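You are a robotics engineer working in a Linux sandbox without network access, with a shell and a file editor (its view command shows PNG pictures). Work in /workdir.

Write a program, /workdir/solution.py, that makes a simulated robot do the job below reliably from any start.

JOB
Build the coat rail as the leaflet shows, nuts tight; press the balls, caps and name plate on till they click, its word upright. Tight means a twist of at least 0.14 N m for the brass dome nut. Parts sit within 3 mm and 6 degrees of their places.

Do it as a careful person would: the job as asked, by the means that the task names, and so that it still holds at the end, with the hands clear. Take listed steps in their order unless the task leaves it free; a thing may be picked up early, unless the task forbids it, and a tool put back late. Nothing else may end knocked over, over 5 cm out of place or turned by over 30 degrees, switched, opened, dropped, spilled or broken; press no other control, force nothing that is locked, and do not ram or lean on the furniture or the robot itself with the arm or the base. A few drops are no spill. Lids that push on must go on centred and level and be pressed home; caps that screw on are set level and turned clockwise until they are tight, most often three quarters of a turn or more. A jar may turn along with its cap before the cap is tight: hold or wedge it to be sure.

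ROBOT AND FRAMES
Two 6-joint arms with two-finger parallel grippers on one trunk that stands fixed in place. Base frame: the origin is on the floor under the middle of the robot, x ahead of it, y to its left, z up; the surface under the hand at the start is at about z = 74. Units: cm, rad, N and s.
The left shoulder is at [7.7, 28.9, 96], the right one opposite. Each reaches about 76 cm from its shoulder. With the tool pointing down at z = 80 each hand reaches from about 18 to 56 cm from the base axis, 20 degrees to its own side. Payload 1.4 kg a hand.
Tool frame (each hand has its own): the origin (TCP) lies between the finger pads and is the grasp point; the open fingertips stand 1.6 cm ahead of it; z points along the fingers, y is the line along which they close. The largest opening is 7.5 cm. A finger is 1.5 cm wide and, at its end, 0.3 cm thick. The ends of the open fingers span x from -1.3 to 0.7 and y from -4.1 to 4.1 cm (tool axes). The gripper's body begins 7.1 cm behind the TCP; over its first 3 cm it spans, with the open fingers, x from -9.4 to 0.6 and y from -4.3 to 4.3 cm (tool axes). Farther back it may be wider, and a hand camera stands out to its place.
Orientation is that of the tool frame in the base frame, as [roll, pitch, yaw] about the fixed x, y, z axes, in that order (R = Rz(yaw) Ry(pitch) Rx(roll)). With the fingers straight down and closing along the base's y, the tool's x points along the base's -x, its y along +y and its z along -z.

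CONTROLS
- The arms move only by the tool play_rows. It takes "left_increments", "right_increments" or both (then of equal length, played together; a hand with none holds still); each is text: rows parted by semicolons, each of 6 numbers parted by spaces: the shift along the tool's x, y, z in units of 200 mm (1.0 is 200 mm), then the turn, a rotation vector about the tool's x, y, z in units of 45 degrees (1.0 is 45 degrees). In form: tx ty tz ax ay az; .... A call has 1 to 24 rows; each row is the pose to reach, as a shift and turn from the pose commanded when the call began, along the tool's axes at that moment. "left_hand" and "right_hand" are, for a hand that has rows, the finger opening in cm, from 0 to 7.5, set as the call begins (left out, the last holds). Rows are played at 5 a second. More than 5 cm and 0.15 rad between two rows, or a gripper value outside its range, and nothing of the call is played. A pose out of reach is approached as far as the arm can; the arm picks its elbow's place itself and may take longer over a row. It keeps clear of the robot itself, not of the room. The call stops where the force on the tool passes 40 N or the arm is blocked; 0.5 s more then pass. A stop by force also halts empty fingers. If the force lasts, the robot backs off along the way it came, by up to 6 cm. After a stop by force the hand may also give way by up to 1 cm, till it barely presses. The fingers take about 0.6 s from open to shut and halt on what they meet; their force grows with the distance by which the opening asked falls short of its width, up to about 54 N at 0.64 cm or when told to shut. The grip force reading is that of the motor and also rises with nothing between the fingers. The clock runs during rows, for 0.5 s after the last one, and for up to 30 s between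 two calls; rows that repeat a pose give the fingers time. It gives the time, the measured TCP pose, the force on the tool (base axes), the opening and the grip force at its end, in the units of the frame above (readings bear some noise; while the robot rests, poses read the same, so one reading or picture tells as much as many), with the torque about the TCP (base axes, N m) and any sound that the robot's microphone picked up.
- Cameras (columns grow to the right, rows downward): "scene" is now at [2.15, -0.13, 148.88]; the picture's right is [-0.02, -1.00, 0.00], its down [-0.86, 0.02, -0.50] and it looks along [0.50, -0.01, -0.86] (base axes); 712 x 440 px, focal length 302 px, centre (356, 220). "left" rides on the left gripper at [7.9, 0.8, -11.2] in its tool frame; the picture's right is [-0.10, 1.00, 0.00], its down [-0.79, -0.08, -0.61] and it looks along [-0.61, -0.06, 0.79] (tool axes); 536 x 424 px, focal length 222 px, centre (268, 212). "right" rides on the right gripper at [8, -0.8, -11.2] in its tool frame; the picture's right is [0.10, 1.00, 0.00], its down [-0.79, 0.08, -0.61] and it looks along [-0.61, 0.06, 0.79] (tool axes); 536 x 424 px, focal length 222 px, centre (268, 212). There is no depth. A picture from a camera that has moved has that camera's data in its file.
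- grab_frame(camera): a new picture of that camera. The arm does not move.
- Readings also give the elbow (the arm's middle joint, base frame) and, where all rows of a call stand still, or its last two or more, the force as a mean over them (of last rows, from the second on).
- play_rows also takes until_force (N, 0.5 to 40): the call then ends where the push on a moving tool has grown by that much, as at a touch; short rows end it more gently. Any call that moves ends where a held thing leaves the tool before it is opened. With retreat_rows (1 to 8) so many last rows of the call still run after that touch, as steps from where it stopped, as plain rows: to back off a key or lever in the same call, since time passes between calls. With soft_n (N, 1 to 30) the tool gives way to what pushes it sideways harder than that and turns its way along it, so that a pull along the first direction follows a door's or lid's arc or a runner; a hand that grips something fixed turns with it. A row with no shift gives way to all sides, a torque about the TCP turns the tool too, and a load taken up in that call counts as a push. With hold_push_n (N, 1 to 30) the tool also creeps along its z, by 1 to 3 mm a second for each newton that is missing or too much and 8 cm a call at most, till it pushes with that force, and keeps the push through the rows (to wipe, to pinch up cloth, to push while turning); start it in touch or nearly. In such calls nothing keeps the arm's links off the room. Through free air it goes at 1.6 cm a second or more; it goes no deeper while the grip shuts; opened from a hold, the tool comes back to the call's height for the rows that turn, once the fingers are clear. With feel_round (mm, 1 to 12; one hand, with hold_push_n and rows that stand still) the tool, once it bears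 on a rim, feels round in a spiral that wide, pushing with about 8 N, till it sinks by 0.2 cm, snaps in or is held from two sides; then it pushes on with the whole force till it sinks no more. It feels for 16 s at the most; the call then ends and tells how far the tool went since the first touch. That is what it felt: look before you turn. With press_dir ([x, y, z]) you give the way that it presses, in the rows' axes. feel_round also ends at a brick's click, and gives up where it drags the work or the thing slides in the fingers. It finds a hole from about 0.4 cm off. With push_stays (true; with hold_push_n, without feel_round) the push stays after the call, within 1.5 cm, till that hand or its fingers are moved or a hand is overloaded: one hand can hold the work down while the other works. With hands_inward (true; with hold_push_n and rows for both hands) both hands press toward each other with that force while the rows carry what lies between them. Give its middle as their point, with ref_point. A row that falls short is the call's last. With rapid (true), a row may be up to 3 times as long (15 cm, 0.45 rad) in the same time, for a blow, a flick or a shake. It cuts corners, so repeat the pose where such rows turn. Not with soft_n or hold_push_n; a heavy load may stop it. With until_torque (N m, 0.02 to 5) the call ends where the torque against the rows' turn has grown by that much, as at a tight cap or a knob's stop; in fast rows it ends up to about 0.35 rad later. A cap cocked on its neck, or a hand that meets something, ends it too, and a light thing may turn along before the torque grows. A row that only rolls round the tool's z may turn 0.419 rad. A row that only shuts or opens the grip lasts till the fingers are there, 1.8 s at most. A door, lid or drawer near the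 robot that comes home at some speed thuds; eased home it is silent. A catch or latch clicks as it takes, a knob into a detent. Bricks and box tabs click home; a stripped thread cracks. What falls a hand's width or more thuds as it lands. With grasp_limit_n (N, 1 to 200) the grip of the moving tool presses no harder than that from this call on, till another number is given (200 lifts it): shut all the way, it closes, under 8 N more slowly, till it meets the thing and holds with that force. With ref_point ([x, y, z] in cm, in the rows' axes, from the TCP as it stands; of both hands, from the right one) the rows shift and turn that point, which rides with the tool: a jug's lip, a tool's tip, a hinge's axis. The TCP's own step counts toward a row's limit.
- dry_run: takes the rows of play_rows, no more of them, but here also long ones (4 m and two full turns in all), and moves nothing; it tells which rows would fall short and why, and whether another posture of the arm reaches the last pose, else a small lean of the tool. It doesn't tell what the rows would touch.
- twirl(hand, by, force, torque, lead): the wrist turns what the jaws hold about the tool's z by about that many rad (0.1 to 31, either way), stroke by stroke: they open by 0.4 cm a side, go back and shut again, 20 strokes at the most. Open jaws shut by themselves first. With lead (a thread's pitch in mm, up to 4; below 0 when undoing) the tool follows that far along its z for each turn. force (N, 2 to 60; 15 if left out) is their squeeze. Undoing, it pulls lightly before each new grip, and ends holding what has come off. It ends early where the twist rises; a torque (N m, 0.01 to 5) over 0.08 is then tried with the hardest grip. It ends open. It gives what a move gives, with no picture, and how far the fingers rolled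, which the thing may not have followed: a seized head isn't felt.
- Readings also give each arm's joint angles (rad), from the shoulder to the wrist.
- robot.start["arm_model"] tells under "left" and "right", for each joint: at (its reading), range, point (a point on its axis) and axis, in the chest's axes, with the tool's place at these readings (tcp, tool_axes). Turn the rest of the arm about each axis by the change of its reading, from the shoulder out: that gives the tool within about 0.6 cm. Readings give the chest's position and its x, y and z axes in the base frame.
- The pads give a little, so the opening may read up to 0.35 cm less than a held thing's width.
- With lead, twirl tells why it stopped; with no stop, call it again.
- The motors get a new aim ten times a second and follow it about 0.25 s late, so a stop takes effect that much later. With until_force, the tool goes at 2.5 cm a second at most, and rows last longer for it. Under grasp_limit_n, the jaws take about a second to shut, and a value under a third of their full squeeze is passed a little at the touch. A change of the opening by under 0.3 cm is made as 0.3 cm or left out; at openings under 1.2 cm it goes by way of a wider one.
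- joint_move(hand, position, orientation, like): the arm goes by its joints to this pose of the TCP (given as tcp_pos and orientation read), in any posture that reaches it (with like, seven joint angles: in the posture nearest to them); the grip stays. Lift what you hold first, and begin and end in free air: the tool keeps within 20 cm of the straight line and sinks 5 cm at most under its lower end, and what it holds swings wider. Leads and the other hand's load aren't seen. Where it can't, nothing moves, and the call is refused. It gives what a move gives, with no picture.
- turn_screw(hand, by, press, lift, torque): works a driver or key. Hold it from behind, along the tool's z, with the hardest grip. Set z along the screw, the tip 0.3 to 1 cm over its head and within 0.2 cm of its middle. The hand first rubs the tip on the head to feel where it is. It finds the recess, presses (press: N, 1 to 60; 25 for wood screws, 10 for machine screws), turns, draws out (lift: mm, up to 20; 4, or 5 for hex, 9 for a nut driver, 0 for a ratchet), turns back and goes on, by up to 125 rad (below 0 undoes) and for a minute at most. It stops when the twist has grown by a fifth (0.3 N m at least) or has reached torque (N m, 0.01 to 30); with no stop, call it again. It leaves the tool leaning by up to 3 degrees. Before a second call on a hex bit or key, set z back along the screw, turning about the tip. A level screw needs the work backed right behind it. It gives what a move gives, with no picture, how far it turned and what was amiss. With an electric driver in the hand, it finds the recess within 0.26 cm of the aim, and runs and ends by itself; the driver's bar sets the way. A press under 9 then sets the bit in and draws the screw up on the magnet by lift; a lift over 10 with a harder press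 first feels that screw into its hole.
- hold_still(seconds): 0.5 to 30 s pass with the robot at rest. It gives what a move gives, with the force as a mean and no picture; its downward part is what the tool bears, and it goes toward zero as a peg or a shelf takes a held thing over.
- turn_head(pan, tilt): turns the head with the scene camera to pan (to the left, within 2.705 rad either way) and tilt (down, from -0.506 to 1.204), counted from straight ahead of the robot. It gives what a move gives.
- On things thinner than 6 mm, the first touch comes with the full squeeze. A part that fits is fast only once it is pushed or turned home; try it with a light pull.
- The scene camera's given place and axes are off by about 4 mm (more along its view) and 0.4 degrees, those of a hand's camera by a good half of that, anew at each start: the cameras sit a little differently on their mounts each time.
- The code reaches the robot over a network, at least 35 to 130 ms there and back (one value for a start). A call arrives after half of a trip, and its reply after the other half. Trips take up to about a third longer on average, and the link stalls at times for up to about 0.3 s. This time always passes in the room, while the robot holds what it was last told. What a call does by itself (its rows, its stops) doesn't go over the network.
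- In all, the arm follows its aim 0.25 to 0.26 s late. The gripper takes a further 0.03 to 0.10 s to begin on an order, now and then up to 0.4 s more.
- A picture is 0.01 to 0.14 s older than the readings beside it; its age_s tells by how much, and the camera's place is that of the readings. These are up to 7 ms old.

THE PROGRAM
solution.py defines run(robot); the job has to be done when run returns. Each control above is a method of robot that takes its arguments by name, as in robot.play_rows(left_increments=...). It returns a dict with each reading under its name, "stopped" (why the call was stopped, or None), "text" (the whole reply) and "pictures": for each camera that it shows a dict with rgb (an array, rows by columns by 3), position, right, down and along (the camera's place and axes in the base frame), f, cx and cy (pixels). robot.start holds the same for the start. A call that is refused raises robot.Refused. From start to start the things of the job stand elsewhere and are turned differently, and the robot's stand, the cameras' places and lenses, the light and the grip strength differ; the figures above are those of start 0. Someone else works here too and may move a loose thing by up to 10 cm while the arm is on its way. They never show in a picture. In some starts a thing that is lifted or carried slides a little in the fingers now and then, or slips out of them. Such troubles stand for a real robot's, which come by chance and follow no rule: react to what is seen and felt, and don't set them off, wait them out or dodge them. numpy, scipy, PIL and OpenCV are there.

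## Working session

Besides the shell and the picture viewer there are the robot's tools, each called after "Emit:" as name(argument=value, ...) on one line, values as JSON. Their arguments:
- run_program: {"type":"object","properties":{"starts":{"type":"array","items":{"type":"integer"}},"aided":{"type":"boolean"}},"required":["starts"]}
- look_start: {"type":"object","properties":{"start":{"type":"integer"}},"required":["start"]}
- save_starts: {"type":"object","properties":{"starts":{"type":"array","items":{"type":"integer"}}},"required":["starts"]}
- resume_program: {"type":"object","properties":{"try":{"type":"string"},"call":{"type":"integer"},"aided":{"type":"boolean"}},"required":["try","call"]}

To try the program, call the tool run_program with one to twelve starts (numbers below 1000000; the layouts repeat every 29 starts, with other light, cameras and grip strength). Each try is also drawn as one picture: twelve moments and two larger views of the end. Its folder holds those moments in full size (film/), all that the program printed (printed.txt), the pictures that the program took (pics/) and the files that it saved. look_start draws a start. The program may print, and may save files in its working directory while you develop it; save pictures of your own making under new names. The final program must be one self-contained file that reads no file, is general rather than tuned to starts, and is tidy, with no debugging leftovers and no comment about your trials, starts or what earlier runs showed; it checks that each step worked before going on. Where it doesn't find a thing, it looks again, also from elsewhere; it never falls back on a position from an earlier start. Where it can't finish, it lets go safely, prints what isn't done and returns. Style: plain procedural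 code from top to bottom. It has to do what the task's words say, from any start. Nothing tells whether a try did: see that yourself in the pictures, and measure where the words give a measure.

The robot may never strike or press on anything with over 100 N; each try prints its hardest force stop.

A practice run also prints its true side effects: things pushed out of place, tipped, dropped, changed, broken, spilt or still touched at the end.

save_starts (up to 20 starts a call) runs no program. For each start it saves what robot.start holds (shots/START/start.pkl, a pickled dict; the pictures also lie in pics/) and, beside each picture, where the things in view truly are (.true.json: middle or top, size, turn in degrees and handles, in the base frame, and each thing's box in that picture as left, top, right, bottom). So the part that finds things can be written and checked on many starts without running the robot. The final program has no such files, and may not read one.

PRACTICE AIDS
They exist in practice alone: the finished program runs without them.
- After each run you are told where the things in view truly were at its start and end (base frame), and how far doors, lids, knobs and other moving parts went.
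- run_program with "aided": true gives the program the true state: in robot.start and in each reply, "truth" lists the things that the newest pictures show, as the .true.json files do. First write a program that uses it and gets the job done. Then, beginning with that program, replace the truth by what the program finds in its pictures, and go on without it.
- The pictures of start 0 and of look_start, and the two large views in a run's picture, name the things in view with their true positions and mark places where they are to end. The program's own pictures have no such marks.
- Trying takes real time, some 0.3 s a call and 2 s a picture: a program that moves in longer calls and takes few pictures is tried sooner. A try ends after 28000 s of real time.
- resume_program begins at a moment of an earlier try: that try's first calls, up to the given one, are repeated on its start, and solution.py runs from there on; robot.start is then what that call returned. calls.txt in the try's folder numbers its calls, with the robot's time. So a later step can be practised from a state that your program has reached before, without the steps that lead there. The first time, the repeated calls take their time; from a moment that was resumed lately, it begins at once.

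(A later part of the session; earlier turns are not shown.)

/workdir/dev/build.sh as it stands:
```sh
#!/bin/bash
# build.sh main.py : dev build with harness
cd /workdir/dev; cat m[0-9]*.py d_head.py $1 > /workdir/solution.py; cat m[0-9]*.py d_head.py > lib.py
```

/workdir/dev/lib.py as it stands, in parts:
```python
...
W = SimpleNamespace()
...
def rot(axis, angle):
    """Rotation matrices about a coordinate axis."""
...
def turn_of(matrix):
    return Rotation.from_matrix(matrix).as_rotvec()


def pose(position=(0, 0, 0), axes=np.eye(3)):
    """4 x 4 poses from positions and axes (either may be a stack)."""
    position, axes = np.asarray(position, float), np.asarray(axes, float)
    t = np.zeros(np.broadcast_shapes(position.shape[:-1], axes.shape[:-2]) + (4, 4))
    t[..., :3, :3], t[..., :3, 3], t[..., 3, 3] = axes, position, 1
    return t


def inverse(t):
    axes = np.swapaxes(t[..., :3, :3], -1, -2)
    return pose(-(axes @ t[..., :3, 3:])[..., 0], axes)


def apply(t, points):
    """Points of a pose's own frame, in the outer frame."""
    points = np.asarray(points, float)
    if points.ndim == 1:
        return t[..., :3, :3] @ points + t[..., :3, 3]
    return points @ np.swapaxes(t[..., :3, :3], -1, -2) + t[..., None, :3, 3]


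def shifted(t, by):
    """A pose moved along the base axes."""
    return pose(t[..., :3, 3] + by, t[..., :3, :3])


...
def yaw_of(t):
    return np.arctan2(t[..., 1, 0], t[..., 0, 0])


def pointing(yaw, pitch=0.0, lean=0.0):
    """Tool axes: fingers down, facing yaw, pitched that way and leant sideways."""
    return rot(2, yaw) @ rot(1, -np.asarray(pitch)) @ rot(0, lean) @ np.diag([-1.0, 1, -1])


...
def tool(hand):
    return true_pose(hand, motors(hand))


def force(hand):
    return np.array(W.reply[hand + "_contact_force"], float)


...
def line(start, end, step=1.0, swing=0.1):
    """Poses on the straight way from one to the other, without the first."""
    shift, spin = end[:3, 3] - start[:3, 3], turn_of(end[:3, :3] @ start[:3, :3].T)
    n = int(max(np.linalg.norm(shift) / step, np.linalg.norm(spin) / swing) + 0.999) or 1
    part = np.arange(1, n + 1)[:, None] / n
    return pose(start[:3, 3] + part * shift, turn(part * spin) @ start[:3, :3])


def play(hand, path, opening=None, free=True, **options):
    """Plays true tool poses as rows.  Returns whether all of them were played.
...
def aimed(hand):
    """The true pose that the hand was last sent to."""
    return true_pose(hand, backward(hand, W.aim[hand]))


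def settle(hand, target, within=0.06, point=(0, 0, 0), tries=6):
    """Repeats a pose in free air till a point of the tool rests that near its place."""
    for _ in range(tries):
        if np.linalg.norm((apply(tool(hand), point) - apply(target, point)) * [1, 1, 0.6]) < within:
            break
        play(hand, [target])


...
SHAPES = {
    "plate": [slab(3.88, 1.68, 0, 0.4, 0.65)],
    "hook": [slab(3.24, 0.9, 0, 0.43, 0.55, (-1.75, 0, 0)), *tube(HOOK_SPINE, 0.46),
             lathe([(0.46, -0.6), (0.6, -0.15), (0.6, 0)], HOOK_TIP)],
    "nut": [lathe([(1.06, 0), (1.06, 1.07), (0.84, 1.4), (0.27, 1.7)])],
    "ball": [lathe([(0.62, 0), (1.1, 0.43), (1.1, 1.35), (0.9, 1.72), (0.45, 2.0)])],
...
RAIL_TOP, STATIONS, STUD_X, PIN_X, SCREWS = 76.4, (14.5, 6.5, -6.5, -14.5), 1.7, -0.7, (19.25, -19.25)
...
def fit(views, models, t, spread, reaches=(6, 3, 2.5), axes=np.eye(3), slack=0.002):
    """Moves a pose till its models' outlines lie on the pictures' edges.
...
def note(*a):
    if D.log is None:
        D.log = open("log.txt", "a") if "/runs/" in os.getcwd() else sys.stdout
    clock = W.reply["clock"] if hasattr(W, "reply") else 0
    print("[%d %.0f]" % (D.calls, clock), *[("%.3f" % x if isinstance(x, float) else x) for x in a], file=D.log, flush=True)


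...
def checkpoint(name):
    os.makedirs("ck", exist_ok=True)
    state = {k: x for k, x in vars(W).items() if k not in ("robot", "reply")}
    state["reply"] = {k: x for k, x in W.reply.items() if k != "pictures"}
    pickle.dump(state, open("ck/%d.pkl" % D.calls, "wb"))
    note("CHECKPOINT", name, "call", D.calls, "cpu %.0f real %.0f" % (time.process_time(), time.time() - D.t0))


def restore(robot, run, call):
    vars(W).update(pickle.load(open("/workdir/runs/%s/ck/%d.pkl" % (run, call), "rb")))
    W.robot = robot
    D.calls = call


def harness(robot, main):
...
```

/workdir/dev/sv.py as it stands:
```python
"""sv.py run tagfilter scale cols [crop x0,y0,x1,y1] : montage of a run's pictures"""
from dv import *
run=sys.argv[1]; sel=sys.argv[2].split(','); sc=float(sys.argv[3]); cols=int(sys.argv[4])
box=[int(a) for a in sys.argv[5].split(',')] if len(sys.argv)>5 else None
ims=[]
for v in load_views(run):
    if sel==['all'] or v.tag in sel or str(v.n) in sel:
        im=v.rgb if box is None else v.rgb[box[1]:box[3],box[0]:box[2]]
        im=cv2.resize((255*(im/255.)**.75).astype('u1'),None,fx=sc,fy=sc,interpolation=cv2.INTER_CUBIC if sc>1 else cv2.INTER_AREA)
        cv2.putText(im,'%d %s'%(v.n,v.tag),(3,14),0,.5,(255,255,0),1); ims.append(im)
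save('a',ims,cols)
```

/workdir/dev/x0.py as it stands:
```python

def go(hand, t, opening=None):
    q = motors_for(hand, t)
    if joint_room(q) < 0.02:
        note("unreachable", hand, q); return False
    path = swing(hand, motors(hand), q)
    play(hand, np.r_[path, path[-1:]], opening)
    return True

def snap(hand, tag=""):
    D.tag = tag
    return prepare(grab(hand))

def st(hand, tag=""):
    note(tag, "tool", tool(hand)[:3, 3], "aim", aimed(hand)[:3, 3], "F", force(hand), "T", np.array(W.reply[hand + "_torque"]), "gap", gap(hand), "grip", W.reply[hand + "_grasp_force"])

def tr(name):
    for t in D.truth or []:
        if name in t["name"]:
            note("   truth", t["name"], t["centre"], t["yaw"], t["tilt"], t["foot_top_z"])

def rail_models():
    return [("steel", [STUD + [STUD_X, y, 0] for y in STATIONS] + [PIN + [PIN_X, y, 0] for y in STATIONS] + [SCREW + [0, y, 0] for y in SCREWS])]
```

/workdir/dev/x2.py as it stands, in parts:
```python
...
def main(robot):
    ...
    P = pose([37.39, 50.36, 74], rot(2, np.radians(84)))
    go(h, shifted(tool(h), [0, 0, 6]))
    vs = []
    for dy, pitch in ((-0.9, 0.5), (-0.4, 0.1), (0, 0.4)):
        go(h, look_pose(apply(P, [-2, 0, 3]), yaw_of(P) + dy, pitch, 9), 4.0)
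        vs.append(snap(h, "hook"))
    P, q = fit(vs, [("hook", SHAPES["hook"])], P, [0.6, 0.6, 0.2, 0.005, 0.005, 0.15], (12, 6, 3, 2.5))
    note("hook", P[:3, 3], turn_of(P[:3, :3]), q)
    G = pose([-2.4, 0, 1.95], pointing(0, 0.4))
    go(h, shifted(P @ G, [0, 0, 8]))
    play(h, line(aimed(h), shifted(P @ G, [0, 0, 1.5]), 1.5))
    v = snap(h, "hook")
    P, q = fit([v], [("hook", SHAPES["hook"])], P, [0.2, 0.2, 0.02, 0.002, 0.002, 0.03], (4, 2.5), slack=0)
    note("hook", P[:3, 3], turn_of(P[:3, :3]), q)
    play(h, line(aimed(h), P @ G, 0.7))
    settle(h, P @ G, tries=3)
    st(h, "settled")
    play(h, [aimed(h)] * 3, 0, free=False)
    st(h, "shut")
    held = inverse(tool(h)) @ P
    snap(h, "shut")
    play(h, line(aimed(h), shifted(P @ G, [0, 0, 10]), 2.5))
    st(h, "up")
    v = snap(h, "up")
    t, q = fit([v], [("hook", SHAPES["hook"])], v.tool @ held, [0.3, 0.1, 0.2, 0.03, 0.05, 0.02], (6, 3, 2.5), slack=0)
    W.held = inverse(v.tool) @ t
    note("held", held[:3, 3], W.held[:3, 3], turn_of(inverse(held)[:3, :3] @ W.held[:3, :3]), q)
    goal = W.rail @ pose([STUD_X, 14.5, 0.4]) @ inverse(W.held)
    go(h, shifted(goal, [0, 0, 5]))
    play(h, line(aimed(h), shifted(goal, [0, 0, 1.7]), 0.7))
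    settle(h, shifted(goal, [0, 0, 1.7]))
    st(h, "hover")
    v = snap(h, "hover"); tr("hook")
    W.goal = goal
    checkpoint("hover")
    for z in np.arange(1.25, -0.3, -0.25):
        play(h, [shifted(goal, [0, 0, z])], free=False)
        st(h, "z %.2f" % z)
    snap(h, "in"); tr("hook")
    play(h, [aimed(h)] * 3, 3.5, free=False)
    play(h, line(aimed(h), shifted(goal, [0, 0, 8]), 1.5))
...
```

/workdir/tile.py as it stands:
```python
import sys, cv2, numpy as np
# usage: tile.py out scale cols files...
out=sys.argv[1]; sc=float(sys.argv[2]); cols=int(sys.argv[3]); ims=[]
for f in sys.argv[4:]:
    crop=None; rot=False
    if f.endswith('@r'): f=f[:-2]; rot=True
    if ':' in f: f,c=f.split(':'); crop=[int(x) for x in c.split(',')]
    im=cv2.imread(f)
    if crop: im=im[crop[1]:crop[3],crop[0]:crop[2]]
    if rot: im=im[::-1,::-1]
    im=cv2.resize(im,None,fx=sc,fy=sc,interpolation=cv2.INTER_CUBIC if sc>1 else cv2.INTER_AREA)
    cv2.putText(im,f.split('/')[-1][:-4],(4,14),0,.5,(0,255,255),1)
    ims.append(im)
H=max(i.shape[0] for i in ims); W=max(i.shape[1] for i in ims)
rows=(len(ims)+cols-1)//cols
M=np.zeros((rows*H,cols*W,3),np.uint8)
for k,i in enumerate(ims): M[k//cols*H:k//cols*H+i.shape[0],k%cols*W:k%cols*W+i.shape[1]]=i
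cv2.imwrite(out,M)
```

Emit:
resume_program(try="013_start0", call=104, aided=true)

```text
start 0: the program ran to its end; ended at 146 s after 31 calls; force stops 0; side effects: none; picture: runs/014_start0/film.png
truly, at the start (base frame, cm): red back plate middle [40.7, 13.0, 75.7], turned -90.0 degrees; swan neck hook middle [48.6, 45.2, 77.3], turned 95.0 degrees; yellow back plate middle [40.7, 26.9, 75.7], turned -90.0 degrees; swan neck hook middle [66.1, 22.2, 77.3], turned -37.0 degrees; green back plate middle [40.7, 5.9, 75.7], turned -90.0 degrees; swan neck hook middle [47.9, 52.4, 77.3], turned 115.0 degrees; blue back plate middle [40.7, 19.9, 75.7], turned -90.0 degrees; swan neck hook middle [38.1, 47.3, 77.3], turned -8.0 degrees; brass dome nut middle [35.5, 3.9, 75.1], turned 83.0 degrees; white ball middle [55.3, -29.9, 75.9], turned 141.0 degrees; brass dome nut middle [38.0, -23.7, 74.9], turned -32.0 degrees; white ball middle [41.4, -37.6, 75.0], turned -2.0 degrees; brass dome nut middle [64.5, -8.5, 74.9], turned -35.0 degrees; white ball middle [45.9, 8.2, 75.1], turned -93.0 degrees; brass dome nut middle [40.3, 9.9, 75.6], turned 142.0 degrees; white ball middle [67.4, -16.5, 75.0], turned -115.0 degrees
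truly, at the end (base frame, cm): red back plate middle [54.7, 24.5, 76.8], turned -90.0 degrees; swan neck hook middle [48.6, 45.2, 77.3], turned 95.0 degrees; yellow back plate middle [40.7, 26.9, 75.7], turned -90.0 degrees; swan neck hook middle [66.1, 22.2, 77.3], turned -37.0 degrees; green back plate middle [40.7, 5.9, 75.7], turned -90.0 degrees; blue back plate middle [40.7, 19.9, 75.7], turned -90.0 degrees; swan neck hook middle [38.4, 48.5, 77.3], turned -8.0 degrees; brass dome nut middle [35.5, 3.9, 75.1], turned 83.0 degrees; white ball middle [55.3, -29.9, 75.9], turned 141.0 degrees; brass dome nut middle [38.0, -23.7, 74.9], turned -32.0 degrees; white ball middle [41.4, -37.6, 75.0], turned -2.0 degrees; brass dome nut middle [64.5, -8.5, 74.9], turned -35.0 degrees; white ball middle [45.9, 8.2, 75.1], turned -93.0 degrees; brass dome nut middle [39.4, 10.1, 75.7], turned 157.0 degrees; white ball middle [67.4, -16.5, 75.0], turned -115.0 degrees; copper cover cap middle [57.3, -36.3, 76.3], turned -92.0 degrees
```

```bash
cd /workdir; cut -c1-220 runs/014_start0/log.txt; cd dev; python3 sv.py 014_start0 all 1 4 70,0,470,300
```

```text
[111 124] hook [37.647 50.335 73.995] [0.009 0.007 1.427] [0.647 0.6   0.435]
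[114 127] hook [37.711 50.25  73.964] [0.011 0.007 1.421] [0.455]
[116 129] settled tool [37.381 47.844 75.917] aim [37.375 47.856 75.912] F [-1.3 -0.9  0.3] T [-0.02  0.01  0.  ] gap 3.980 grip 0.000
[117 130] shut tool [37.371 47.844 75.927] aim [37.369 47.852 75.91 ] F [0.5 1.8 0.1] T [-0.03  0.    0.01] gap 1.680 grip 53.800
[119 130]    >> play_rows {} ['stopped in row 4 (left hand): the held thing left the tool; the commanded pose is now the measured one']
[119 132] up tool [37.286 47.99  85.596] aim [37.286 47.99  85.596] F [ 0.1  0.7 -0.6] T [ 0.01 -0.02  0.01] gap 0.000 grip 41.500
[120 132] held [-1.467 -0.013  2.758] [-1.334 -0.012  2.925] [-0.004  0.001 -0.001] [0.013]
[123 137] hover tool [52.606 24.856 80.624] aim [52.611 24.853 80.608] F [-1.2  0.  -0.3] T [-0.01  0.03 -0.02] gap 0.000 grip 41.300
[124 137]    truth swan neck hook [48.6, 45.2, 77.3] 95.000 0 [73.9, 80.7]
[124 137]    truth swan neck hook [66.1, 22.2, 77.3] -37.000 0 [73.9, 80.7]
[124 137]    truth swan neck hook [47.9, 52.4, 77.3] 115.000 0 [73.9, 80.7]
[124 137]    truth swan neck hook [38.4, 48.5, 77.3] -8.000 0 [73.9, 80.7]
[124 137] CHECKPOINT hover call 124 cpu 1 real 49
[125 138] z 1.25 tool [52.62  24.837 80.164] aim [52.617 24.85  80.143] F [-1.7 -0.2  0.5] T [-0.01  0.03  0.05] gap 0.000 grip 42.100
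[126 139] z 1.00 tool [52.657 24.789 79.962] aim [52.617 24.85  79.893] F [ 0.4 -0.2  0.8] T [0.01 0.01 0.03] gap 0.000 grip 41.800
[127 139] z 0.75 tool [52.603 24.741 79.604] aim [52.617 24.85  79.643] F [ 0.1  0.  -0.2] T [ 0.05  0.01 -0.01] gap 0.000 grip 41.600
[128 140] z 0.50 tool [52.6   24.77  79.396] aim [52.617 24.85  79.393] F [0.2 0.4 0. ] T [0.   0.03 0.04] gap 0.000 grip 41.600
[129 141] z 0.25 tool [52.568 24.79  79.225] aim [52.617 24.851 79.143] F [-0.4  1.1  0.6] T [ 0.   -0.01  0.01] gap 0.000 grip 41.300
[130 142] z 0.00 tool [52.564 24.839 78.975] aim [52.617 24.851 78.893] F [-0.9  0.2  3.4] T [ 0.02  0.05 -0.03] gap 0.000 grip 41.400
[131 142] z -0.25 tool [52.564 24.859 78.945] aim [52.617 24.851 78.643] F [-2.   0.1  6. ] T [0.03 0.05 0.  ] gap 0.000 grip 41.700
[132 142]    truth swan neck hook [48.6, 45.2, 77.3] 95.000 0 [73.9, 80.7]
[132 142]    truth swan neck hook [66.1, 22.2, 77.3] -37.000 0 [73.9, 80.7]
[132 142]    truth swan neck hook [47.9, 52.4, 77.3] 115.000 0 [73.9, 80.7]
[132 142]    truth swan neck hook [38.4, 48.5, 77.3] -8.000 0 [73.9, 80.7]
[135 146]    truth swan neck hook [48.6, 45.2, 77.3] 95.000 0 [73.9, 80.7]
[135 146]    truth swan neck hook [66.1, 22.2, 77.3] -37.000 0 [73.9, 80.7]
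[135 146]    truth swan neck hook [47.9, 52.4, 77.3] 115.000 0 [73.9, 80.7]
[135 146]    truth swan neck hook [38.4, 48.5, 77.3] -8.000 0 [73.9, 80.7]
[135 146] CHECKPOINT hook call 135 cpu 1 real 56
[135 146] END cpu 1 real 56
```

View /workdir/v/a.png

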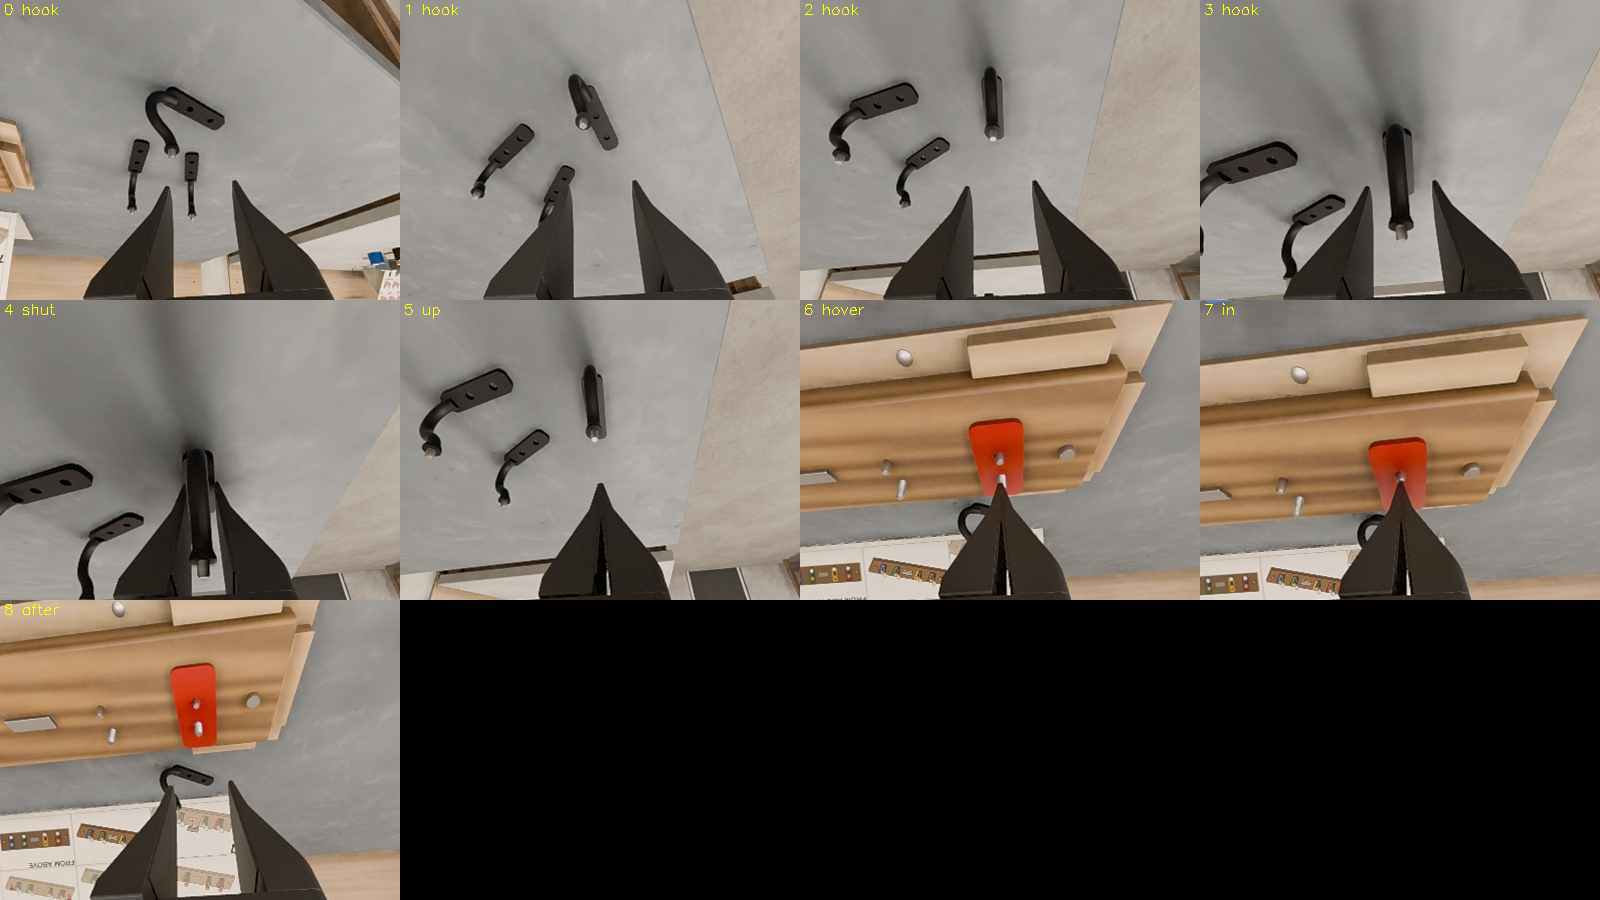

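```bash
cd /workdir/dev; python3 - <<'E'
s=open('x2.py').read()
s=s.replace("G = pose([-2.4, 0, 1.95]","G = pose([-2.4, 0, 1.85]")
s=s.replace("""    settle(h, P @ G, tries=3)
    st(h, "settled")
""","""    settle(h, P @ G, tries=3)
    st(h, "settled")
    for z in (0.1,0.2,0.3,0.4):
        play(h, [shifted(P @ G, [0,0,-z])], free=False); st(h, "probe")
    play(h, [shifted(tool(h), [0,0,-0.05])], free=False); st(h, "back")
""")
s=s.replace("tr(\"hook\")","tr(\"hook\") if 0 else 0")
open('x2.py','w').write(s)
E
./build.sh "x0.py x2.py"
```

```text
(no output)
```

Emit:
resume_program(try="013_start0", call=104)

```text
start 0: the program ran to its end; ended at 153 s after 39 calls; force stops 0; side effects: none; picture: runs/015_start0/film.png
truly, at the start (base frame, cm): red back plate middle [40.7, 13.0, 75.7], turned -90.0 degrees; swan neck hook middle [48.6, 45.2, 77.3], turned 95.0 degrees; yellow back plate middle [40.7, 26.9, 75.7], turned -90.0 degrees; swan neck hook middle [66.1, 22.2, 77.3], turned -37.0 degrees; green back plate middle [40.7, 5.9, 75.7], turned -90.0 degrees; swan neck hook middle [47.9, 52.4, 77.3], turned 115.0 degrees; blue back plate middle [40.7, 19.9, 75.7], turned -90.0 degrees; swan neck hook middle [38.1, 47.3, 77.3], turned -8.0 degrees; brass dome nut middle [35.5, 3.9, 75.1], turned 83.0 degrees; white ball middle [55.3, -29.9, 75.9], turned 141.0 degrees; brass dome nut middle [38.0, -23.7, 74.9], turned -32.0 degrees; white ball middle [41.4, -37.6, 75.0], turned -2.0 degrees; brass dome nut middle [64.5, -8.5, 74.9], turned -35.0 degrees; white ball middle [45.9, 8.2, 75.1], turned -93.0 degrees; brass dome nut middle [40.3, 9.9, 75.6], turned 142.0 degrees; white ball middle [67.4, -16.5, 75.0], turned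 -115.0 degrees
truly, at the end (base frame, cm): red back plate middle [54.7, 24.5, 76.8], turned -90.0 degrees; swan neck hook middle [48.6, 45.2, 77.3], turned 95.0 degrees; yellow back plate middle [40.7, 26.9, 75.7], turned -90.0 degrees; swan neck hook middle [66.1, 22.2, 77.3], turned -37.0 degrees; green back plate middle [40.7, 5.9, 75.7], turned -90.0 degrees; blue back plate middle [40.7, 19.9, 75.7], turned -90.0 degrees; swan neck hook middle [53.1, 24.4, 80.3], turned -90.0 degrees; brass dome nut middle [35.5, 3.9, 75.1], turned 83.0 degrees; white ball middle [55.3, -29.9, 75.9], turned 141.0 degrees; brass dome nut middle [38.0, -23.7, 74.9], turned -32.0 degrees; white ball middle [41.4, -37.6, 75.0], turned -2.0 degrees; brass dome nut middle [64.5, -8.5, 74.9], turned -35.0 degrees; white ball middle [45.9, 8.2, 75.1], turned -93.0 degrees; brass dome nut middle [39.4, 10.1, 75.7], turned 157.0 degrees; white ball middle [67.4, -16.5, 75.0], turned -115.0 degrees; copper cover cap middle [57.3, -36.3, 76.3], turned -92.0 degrees
```

```bash
cd /workdir; cut -c1-220 runs/015_start0/log.txt; cd dev; python3 sv.py 015_start0 shut,up,hover,in,after 1 5 110,0,430,300
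```

```text
[111 124] hook [37.604 50.339 74.019] [0.007 0.007 1.428] [0.644 0.588 0.456]
[114 127] hook [37.665 50.281 73.991] [0.01  0.008 1.424] [0.457]
[117 130] settled tool [37.341 47.93  75.864] aim [37.335 47.915 75.851] F [ 0.2 -0.3  0.2] T [0.   0.08 0.  ] gap 3.980 grip 0.000
[118 130] probe tool [37.35  47.911 75.735] aim [37.329 47.899 75.737] F [ 0.2 -0.1  1.2] T [-0.02  0.03  0.  ] gap 3.980 grip 0.100
[119 131] probe tool [37.35  47.911 75.735] aim [37.329 47.899 75.637] F [-0.1 -0.2  1.5] T [0.02 0.   0.01] gap 3.980 grip 0.000
[120 132] probe tool [37.34  47.94  75.656] aim [37.329 47.899 75.537] F [-1.2 -0.1  4.1] T [0.02 0.08 0.01] gap 3.980 grip 0.000
[121 133] probe tool [37.33  47.94  75.626] aim [37.329 47.899 75.437] F [-0.9 -1.4  4.7] T [-0.04  0.11  0.02] gap 3.980 grip 0.300
[122 133] back tool [37.39  47.95  75.695] aim [37.324 47.936 75.574] F [-1.1 -0.7  0.1] T [ 0.02 -0.03  0.01] gap 3.980 grip 0.100
[123 135] shut tool [37.37  47.97  75.673] aim [37.318 47.933 75.572] F [0.6 0.9 4.4] T [-0.04  0.07  0.  ] gap 1.680 grip 53.800
[125 136] up tool [37.297 47.933 85.668] aim [37.313 47.916 85.753] F [ 0.9 -0.1 -1.3] T [ 0.02 -0.04  0.  ] gap 1.680 grip 53.700
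[126 136] held [-1.48   0.031  2.463] [-1.62   0.006  2.588] [-0.002 -0.    -0.005] [0.614]
[131 144] hover tool [52.45  24.876 80.163] aim [52.466 24.861 80.165] F [ 0.4 -0.4  0.2] T [ 0.03 -0.03 -0.03] gap 1.680 grip 54.000
[132 144] CHECKPOINT hover call 132 cpu 1 real 21
[133 144] z 1.25 tool [52.444 24.828 79.654] aim [52.482 24.846 79.717] F [-2.2 -0.2 -0.3] T [-0.01  0.03 -0.02] gap 1.680 grip 53.800
[134 145] z 1.00 tool [52.503 24.76  79.52 ] aim [52.482 24.846 79.467] F [-0.7  0.9  0.1] T [ 0.01 -0.02  0.03] gap 1.680 grip 53.700
[135 146] z 0.75 tool [52.519 24.809 79.261] aim [52.482 24.846 79.217] F [ 0.6  0.3 -0.2] T [0.02 0.01 0.  ] gap 1.680 grip 54.000
[136 147] z 0.50 tool [52.545 24.829 78.991] aim [52.482 24.846 78.967] F [-1.   0.4 -0.2] T [0.   0.03 0.02] gap 1.680 grip 54.100
[137 148] z 0.25 tool [52.514 24.761 78.83 ] aim [52.482 24.846 78.717] F [ 0.   0.8 -0.4] T [-0.01  0.01  0.01] gap 1.680 grip 54.200
[138 148] z 0.00 tool [52.53  24.83  78.562] aim [52.482 24.846 78.467] F [ 1.5 -0.1 -0.9] T [ 0.02 -0.01  0.  ] gap 1.680 grip 54.000
[139 149] z -0.25 tool [52.528 24.801 78.409] aim [52.481 24.846 78.216] F [0.9 0.4 5. ] T [-0.01  0.16 -0.01] gap 1.680 grip 53.600
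[143 153] CHECKPOINT hook call 143 cpu 1 real 30
[143 153] END cpu 1 real 30
```

View /workdir/v/a.png

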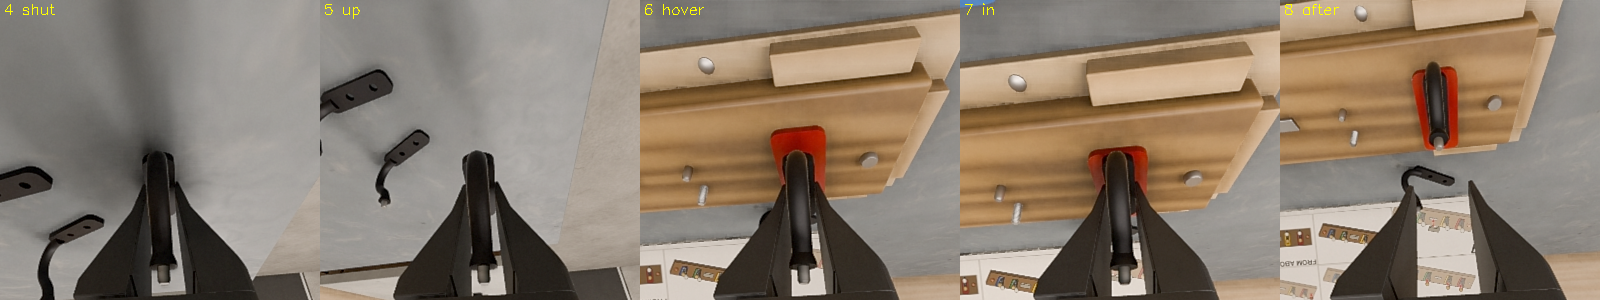

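```bash
cd /workdir
cd dev; cat >> x0.py <<'E'

def look_pose(point, yaw, pitch, dist=5.0):
    return pose(point, pointing(yaw, pitch)) @ pose([-1.5, 0, -dist])

def xpick(h, kind, P, yaw, pitch, low, opening=4.0, looks=((-0.5, 0.1), (0, 0))):
    """low: height of the lowest finger corner over the part's underside"""
    vs = []
    for dy, dp in looks:
        go(h, look_pose(apply(P, [0, 0, 1]), yaw + dy, pitch + dp, 7), opening)
        vs.append(snap(h, kind))
    P, q = fit(vs, [(kind, SHAPES[kind])], P, [0.6, 0.6, 0.05, 0.002, 0.002, 0.15 if kind == "name" else 1e-4], (12, 6, 3, 2.5))
    note(kind, P[:3, 3], turn_of(P[:3, :3]), q)
    def G(P):
        return pose(apply(P, [0, 0, low + 1.6 * np.cos(pitch) + 0.7 * np.sin(pitch)]) - rot(2, yaw) @ [1.0 * np.sin(pitch), 0, 0], pointing(yaw, pitch))
    play(h, line(aimed(h), shifted(G(P), [0, 0, 1.5]), 1.5))
    v = snap(h, kind)
    P, q = fit([v], [(kind, SHAPES[kind])], P, [0.2, 0.2, 0.02, 0.002, 0.002, 0.03], (4, 2.5), slack=0)
    note(kind, P[:3, 3], turn_of(P[:3, :3]), q)
    play(h, line(aimed(h), G(P), 0.7))
    settle(h, G(P), tries=3)
    st(h, "settled")
    play(h, [aimed(h)] * 3, 0, free=False)
    st(h, "shut")
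    held = inverse(tool(h)) @ P
    play(h, line(aimed(h), shifted(G(P), [0, 0, 8]), 2.5))
    v = snap(h, "up")
    t, q = fit([v], [(kind, SHAPES[kind])], v.tool @ held, [0.15, 0.1, 0.03, 0.005, 0.005, 0.02], (6, 3, 2.5), slack=0)
    W.held = inverse(v.tool) @ t
    note("held", held[:3, 3], W.held[:3, 3], turn_of(inverse(held)[:3, :3] @ W.held[:3, :3]), q)
    return yaw_of(P) - yaw

def xput(h, P, opening=4.0):
    goal = P @ inverse(W.held)
    go(h, shifted(goal, [0, 0, 6]))
    play(h, line(aimed(h), shifted(goal, [0, 0, 0.05]), 1.0))
    play(h, [aimed(h)] * 2, opening)
    play(h, line(aimed(h), shifted(goal, [0, 0, 8]), 2.5))
E
cat > x3.py <<'E'

def main(robot):
    restore(robot, "015_start0", 143)
    h = "left"
    go(h, shifted(tool(h), [-8, 0, 3]))
    rel = xpick(h, "nut", pose([37.3, -23.3, 74]), -1.04, 0.75, 0.15, looks=((-0.2, 0.1), (0, 0)))
    xput(h, pose([33, 36, 74], rot(2, rel + 0.2)))
    rel = xpick(h, "nut", pose([33, 36, 74]), 0.2, 0.3, 0.25)
    W.rel = rel
    goal = W.rail @ pose([STUD_X, 14.5, 0.83], rot(2, rel + 0.7)) @ inverse(W.held)
    go(h, shifted(tool(h), [0, 0, 4]))
    go(h, shifted(goal, [0, 0, 8]))
    play(h, line(aimed(h), shifted(goal, [0, 0, 1.2]), 1.5))
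    settle(h, shifted(goal, [0, 0, 1.2]))
    st(h, "hover")
    v = snap(h, "hover"); tr("nut")
    W.goal = goal
    checkpoint("hover")
    for z in np.arange(0.8, -0.3, -0.2):
        play(h, [shifted(goal, [0, 0, z])], free=False)
        st(h, "z %.2f" % z)
        if force(h)[2] > 5:
            break
    snap(h, "in"); tr("nut")
    checkpoint("on")

def run(robot):
    harness(robot, main)
E
./build.sh "x0.py x3.py"
```

```text
(no output)
```

Emit:
resume_program(try="015_start0", call=143, aided=true)

```text
start 0: the program ran to its end; ended at 200 s after 37 calls; force stops 1, the hardest at 42 N; side effects: cr nut1 is still touched; picture: runs/016_start0/film.png
truly, at the start (base frame, cm): red back plate middle [40.7, 13.0, 75.7], turned -90.0 degrees; swan neck hook middle [48.6, 45.2, 77.3], turned 95.0 degrees; yellow back plate middle [40.7, 26.9, 75.7], turned -90.0 degrees; swan neck hook middle [66.1, 22.2, 77.3], turned -37.0 degrees; green back plate middle [40.7, 5.9, 75.7], turned -90.0 degrees; swan neck hook middle [47.9, 52.4, 77.3], turned 115.0 degrees; blue back plate middle [40.7, 19.9, 75.7], turned -90.0 degrees; swan neck hook middle [38.1, 47.3, 77.3], turned -8.0 degrees; brass dome nut middle [35.5, 3.9, 75.1], turned 83.0 degrees; white ball middle [55.3, -29.9, 75.9], turned 141.0 degrees; brass dome nut middle [38.0, -23.7, 74.9], turned -32.0 degrees; white ball middle [41.4, -37.6, 75.0], turned -2.0 degrees; brass dome nut middle [64.5, -8.5, 74.9], turned -35.0 degrees; white ball middle [45.9, 8.2, 75.1], turned -93.0 degrees; brass dome nut middle [40.3, 9.9, 75.6], turned 142.0 degrees; white ball middle [67.4, -16.5, 75.0], turned -115.0 degrees
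truly, at the end (base frame, cm): red back plate middle [54.7, 24.5, 76.8], turned -90.0 degrees; swan neck hook middle [48.6, 45.2, 77.3], turned 95.0 degrees; yellow back plate middle [40.7, 26.9, 75.7], turned -90.0 degrees; swan neck hook middle [66.1, 22.2, 77.3], turned -37.0 degrees; green back plate middle [40.7, 5.9, 75.7], turned -90.0 degrees; swan neck hook middle [47.9, 52.4, 77.3], turned 115.0 degrees; blue back plate middle [40.7, 19.9, 75.7], turned -90.0 degrees; swan neck hook middle [43.0, 43.0, 74.8], turned 118.0 degrees; brass dome nut middle [35.5, 3.9, 75.1], turned 83.0 degrees; white ball middle [55.3, -29.9, 75.9], turned 141.0 degrees; brass dome nut middle [55.7, 24.3, 79.1], turned 68.0 degrees; white ball middle [41.4, -37.6, 75.0], turned -2.0 degrees; brass dome nut middle [64.5, -8.5, 74.9], turned -35.0 degrees; white ball middle [45.9, 8.2, 75.1], turned -93.0 degrees; brass dome nut middle [39.4, 10.1, 75.7], turned 157.0 degrees; white ball middle [67.4, -16.5, 75.0], turned -115.0 degrees
```

```bash
cd /workdir; cut -c1-220 runs/016_start0/log.txt; cd dev; python3 sv.py 016_start0 all 1 5 110,0,430,300
```

```text
[148 159] nut [ 37.32  -23.41   74.007] [-0.  0.  0.] [0.658 0.647]
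[150 161] nut [ 37.209 -23.322  74.01 ] [-0.     0.     0.001] [0.606]
[151 162] settled tool [ 36.855 -22.736  75.852] aim [ 36.858 -22.732  75.827] F [ 0.  -0.5  1.3] T [0.07 0.03 0.  ] gap 4.020 grip 0.000
[152 163] shut tool [ 36.845 -22.746  75.862] aim [ 36.855 -22.727  75.821] F [ 0.9 -0.2  0.7] T [ 0.04  0.03 -0.03] gap 2.110 grip 54.000
[154 165] held [0.76  0.026 1.821] [0.691 0.005 1.851] [-0. -0.  0.] [0.56]
[154 165] unreachable left [ 0.221 -0.165  2.873 -0.364  0.027  0.007]
[163 184] nut [32.927 35.739 73.992] [ 0.  0. -0.] [0.632 0.6  ]
[165 186] nut [33.018 35.714 73.995] [-0. -0. -0.] [0.581]
[168 189] settled tool [32.69  35.686 75.953] aim [32.706 35.67  75.966] F [ 1.1  0.2 -0.9] T [ 0.01 -0.01  0.02] gap 3.980 grip 0.000
[169 190] shut tool [32.69  35.677 75.943] aim [32.699 35.669 75.964] F [0.1 0.6 0.7] T [ 0.01  0.03 -0.02] gap 2.110 grip 53.900
[171 192] held [ 0.262 -0.027  1.957] [ 0.27  -0.001  1.949] [ 0. -0. -0.] [0.633]
[174 196] hover tool [54.786 24.679 80.325] aim [54.765 24.672 80.309] F [1.1 0.8 0.5] T [-0.01  0.05 -0.01] gap 2.110 grip 53.900
[175 196]    truth brass dome nut [35.5, 3.9, 75.1] 83.000 20 [73.9, 76.4]
[175 196]    truth brass dome nut [55.6, 24.3, 79.7] 68.000 0 [78.8, 80.5]
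[175 196]    truth brass dome nut [64.5, -8.5, 74.9] -35.000 0 [74.0, 75.7]
[175 196]    truth brass dome nut [39.4, 10.1, 75.7] 157.000 117 [74.1, 77.2]
[175 196] CHECKPOINT hover call 175 cpu 1 real 73
[176 197] z 0.80 tool [54.83  24.66  79.905] aim [54.743 24.665 79.892] F [ 0.2 -0.1 -0.1] T [ 0.   -0.01  0.  ] gap 2.110 grip 54.400
[177 198] z 0.60 tool [54.817 24.631 79.715] aim [54.743 24.665 79.692] F [0.  0.1 2.3] T [0.01 0.   0.  ] gap 2.110 grip 53.600
[178 199] z 0.40 tool [54.817 24.592 79.693] aim [54.743 24.665 79.492] F [ 0.4 -0.2  4.3] T [ 0.04 -0.02 -0.01] gap 2.110 grip 54.400
[179 200] z 0.20 tool [54.796 24.621 79.636] aim [54.743 24.665 79.292] F [-1.3  0.2  6. ] T [ 0.05  0.03 -0.04] gap 2.110 grip 53.800
[180 200]    truth brass dome nut [35.5, 3.9, 75.1] 83.000 20 [73.9, 76.4]
[180 200]    truth brass dome nut [55.7, 24.3, 79.1] 68.000 0 [78.2, 79.9]
[180 200]    truth brass dome nut [64.5, -8.5, 74.9] -35.000 0 [74.0, 75.7]
[180 200]    truth brass dome nut [39.4, 10.1, 75.7] 157.000 117 [74.1, 77.2]
[180 200] CHECKPOINT on call 180 cpu 1 real 77
[180 200] END cpu 1 real 77
```

View /workdir/v/a.png

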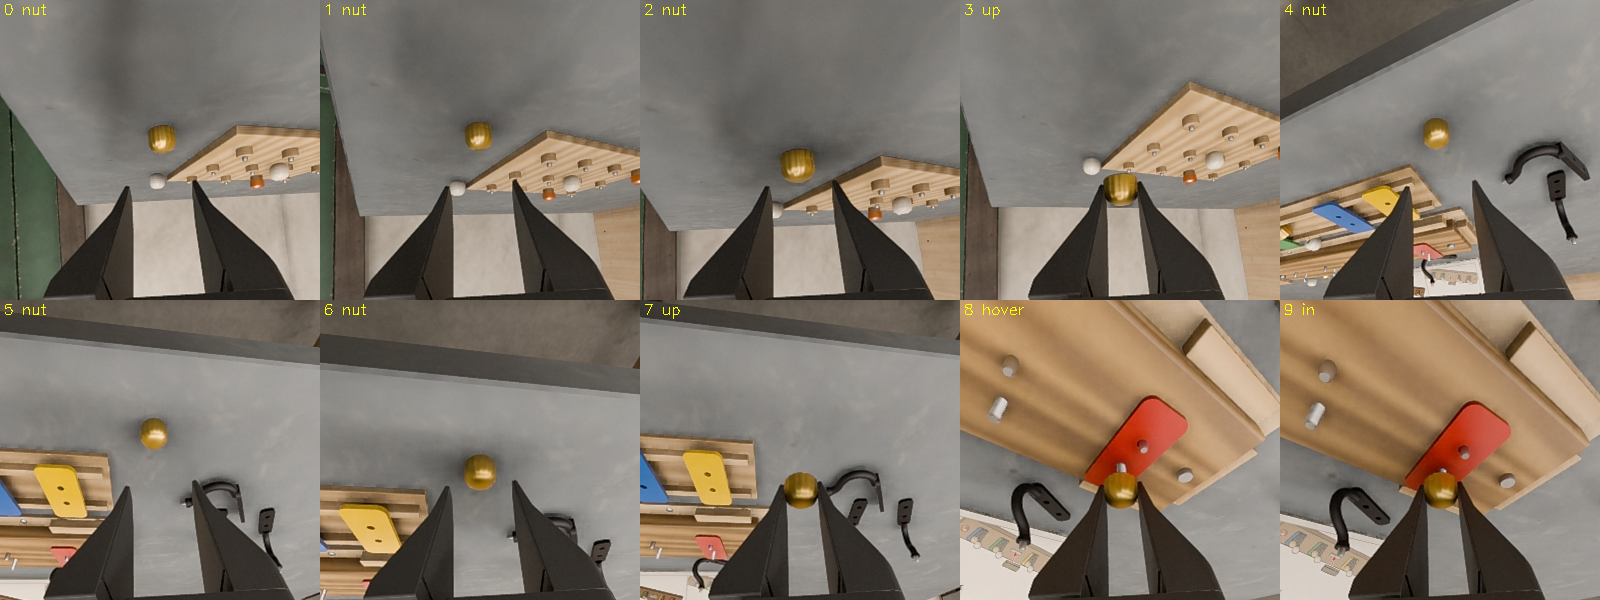

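```bash
cd /workdir; sed -n '140,160p' runs/016_start0/calls.txt | cut -c1-200; ls runs/016_start0/film
```

```text
140 148.8 s grab_frame
141 151.1 s play_rows
142 152.8 s play_rows
143 152.9 s grab_frame
144 154.3 s play_rows
145 157.9 s play_rows
146 157.9 s grab_frame
147 159.1 s play_rows
148 159.2 s grab_frame
149 160.6 s play_rows
150 160.7 s grab_frame
151 161.8 s play_rows
152 163.3 s play_rows
153 164.7 s play_rows
154 164.7 s grab_frame
155 170.1 s play_rows
156 175.5 s play_rows
157 178.5 s play_rows
158 179.7 s play_rows
159 181.0 s play_rows
160 182.8 s play_rows
00_117s.png
01_124s.png
02_131s.png
03_131s.png
04_139s.png
05_147s.png
06_158s.png
07_170s.png
08_180s.png
09_180s.png
10_190s.png
11_200s.png
```

View /workdir/runs/016_start0/film.png

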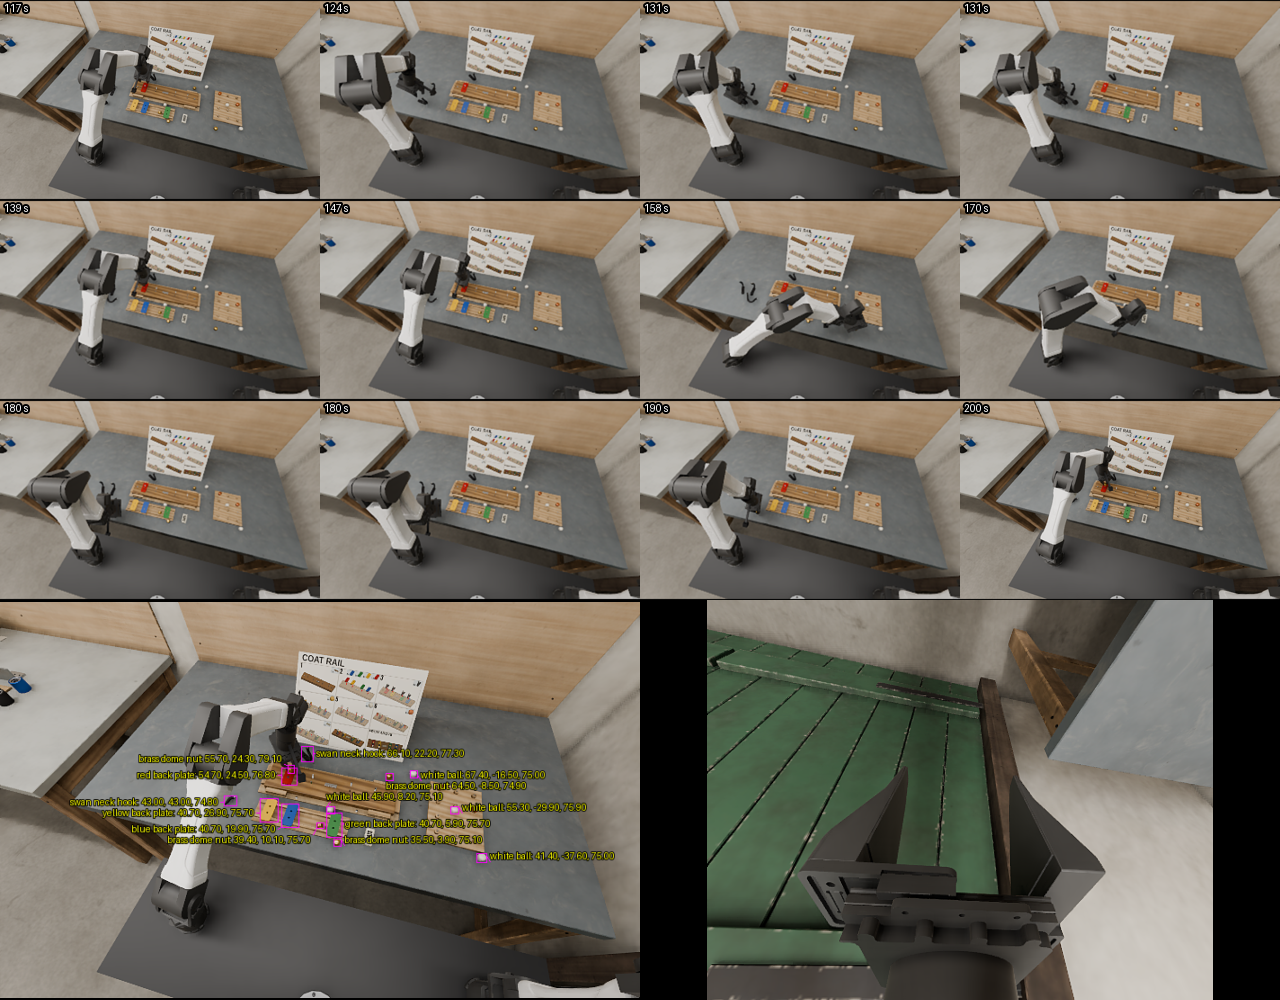

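```bash
cd /workdir; python3 tile.py a 2 3 runs/016_start0/film/03_131s.png:150,80,400,300 runs/016_start0/film/04_139s.png:150,80,400,300 runs/016_start0/film/05_147s.png:150,80,400,300; diff <(sed -n '100,143p' runs/016_start0/calls.txt) <(sed -n '100,143p' runs/015_start0/calls.txt) | head -40; cat runs/016_start0/printed.txt | head; ls runs/016_start0/pics | head -80 | tr '\n' ' '
```

```text
26,42c26,42
< 125 136.2 s play_rows
< 126 136.3 s grab_frame
< 127 139.3 s play_rows
< 128 140.9 s play_rows
< 129 141.6 s play_rows
< 130 142.4 s play_rows
< 131 143.2 s play_rows
< 132 143.2 s grab_frame
< 133 144.0 s play_rows
< 134 144.8 s play_rows
< 135 145.6 s play_rows
< 136 146.4 s play_rows
< 137 147.1 s play_rows
< 138 148.0 s play_rows
< 139 148.8 s play_rows
< 140 148.8 s grab_frame
< 141 151.1 s play_rows
---
> 125 136.5 s play_rows
> 126 136.6 s grab_frame
> 127 139.6 s play_rows
> 128 141.1 s play_rows
> 129 141.9 s play_rows
> 130 142.7 s play_rows
> 131 143.7 s play_rows
> 132 143.7 s grab_frame
> 133 144.5 s play_rows
> 134 145.3 s play_rows
> 135 146.1 s play_rows
> 136 146.8 s play_rows
> 137 147.6 s play_rows
> 138 148.4 s play_rows
> 139 149.2 s play_rows
> 140 149.2 s grab_frame
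> 141 151.0 s play_rows
170_left.json 170_left.png 174_left.json 174_left.png 176_left.json 176_left.png 178_left.json 178_left.png 182_left.json 182_left.png 191_left.json 191_left.png 193_left.json 193_left.png 195_left.json 195_left.png 202_left.json 202_left.png 206_left.json 206_left.png 211_left.json 211_left.png Traceback (most recent call last):
  File "/workdir/tile.py", line 18, in <module>
    cv2.imwrite(out,M)
    ~~~~~~~~~~~^^^^^^^
cv2.error: OpenCV(4.12.0) /io/opencv/modules/imgcodecs/src/loadsave.cpp:1051: error: (-2:Unspecified error) could not find a writer for the specified extension in function 'imwrite_'
```

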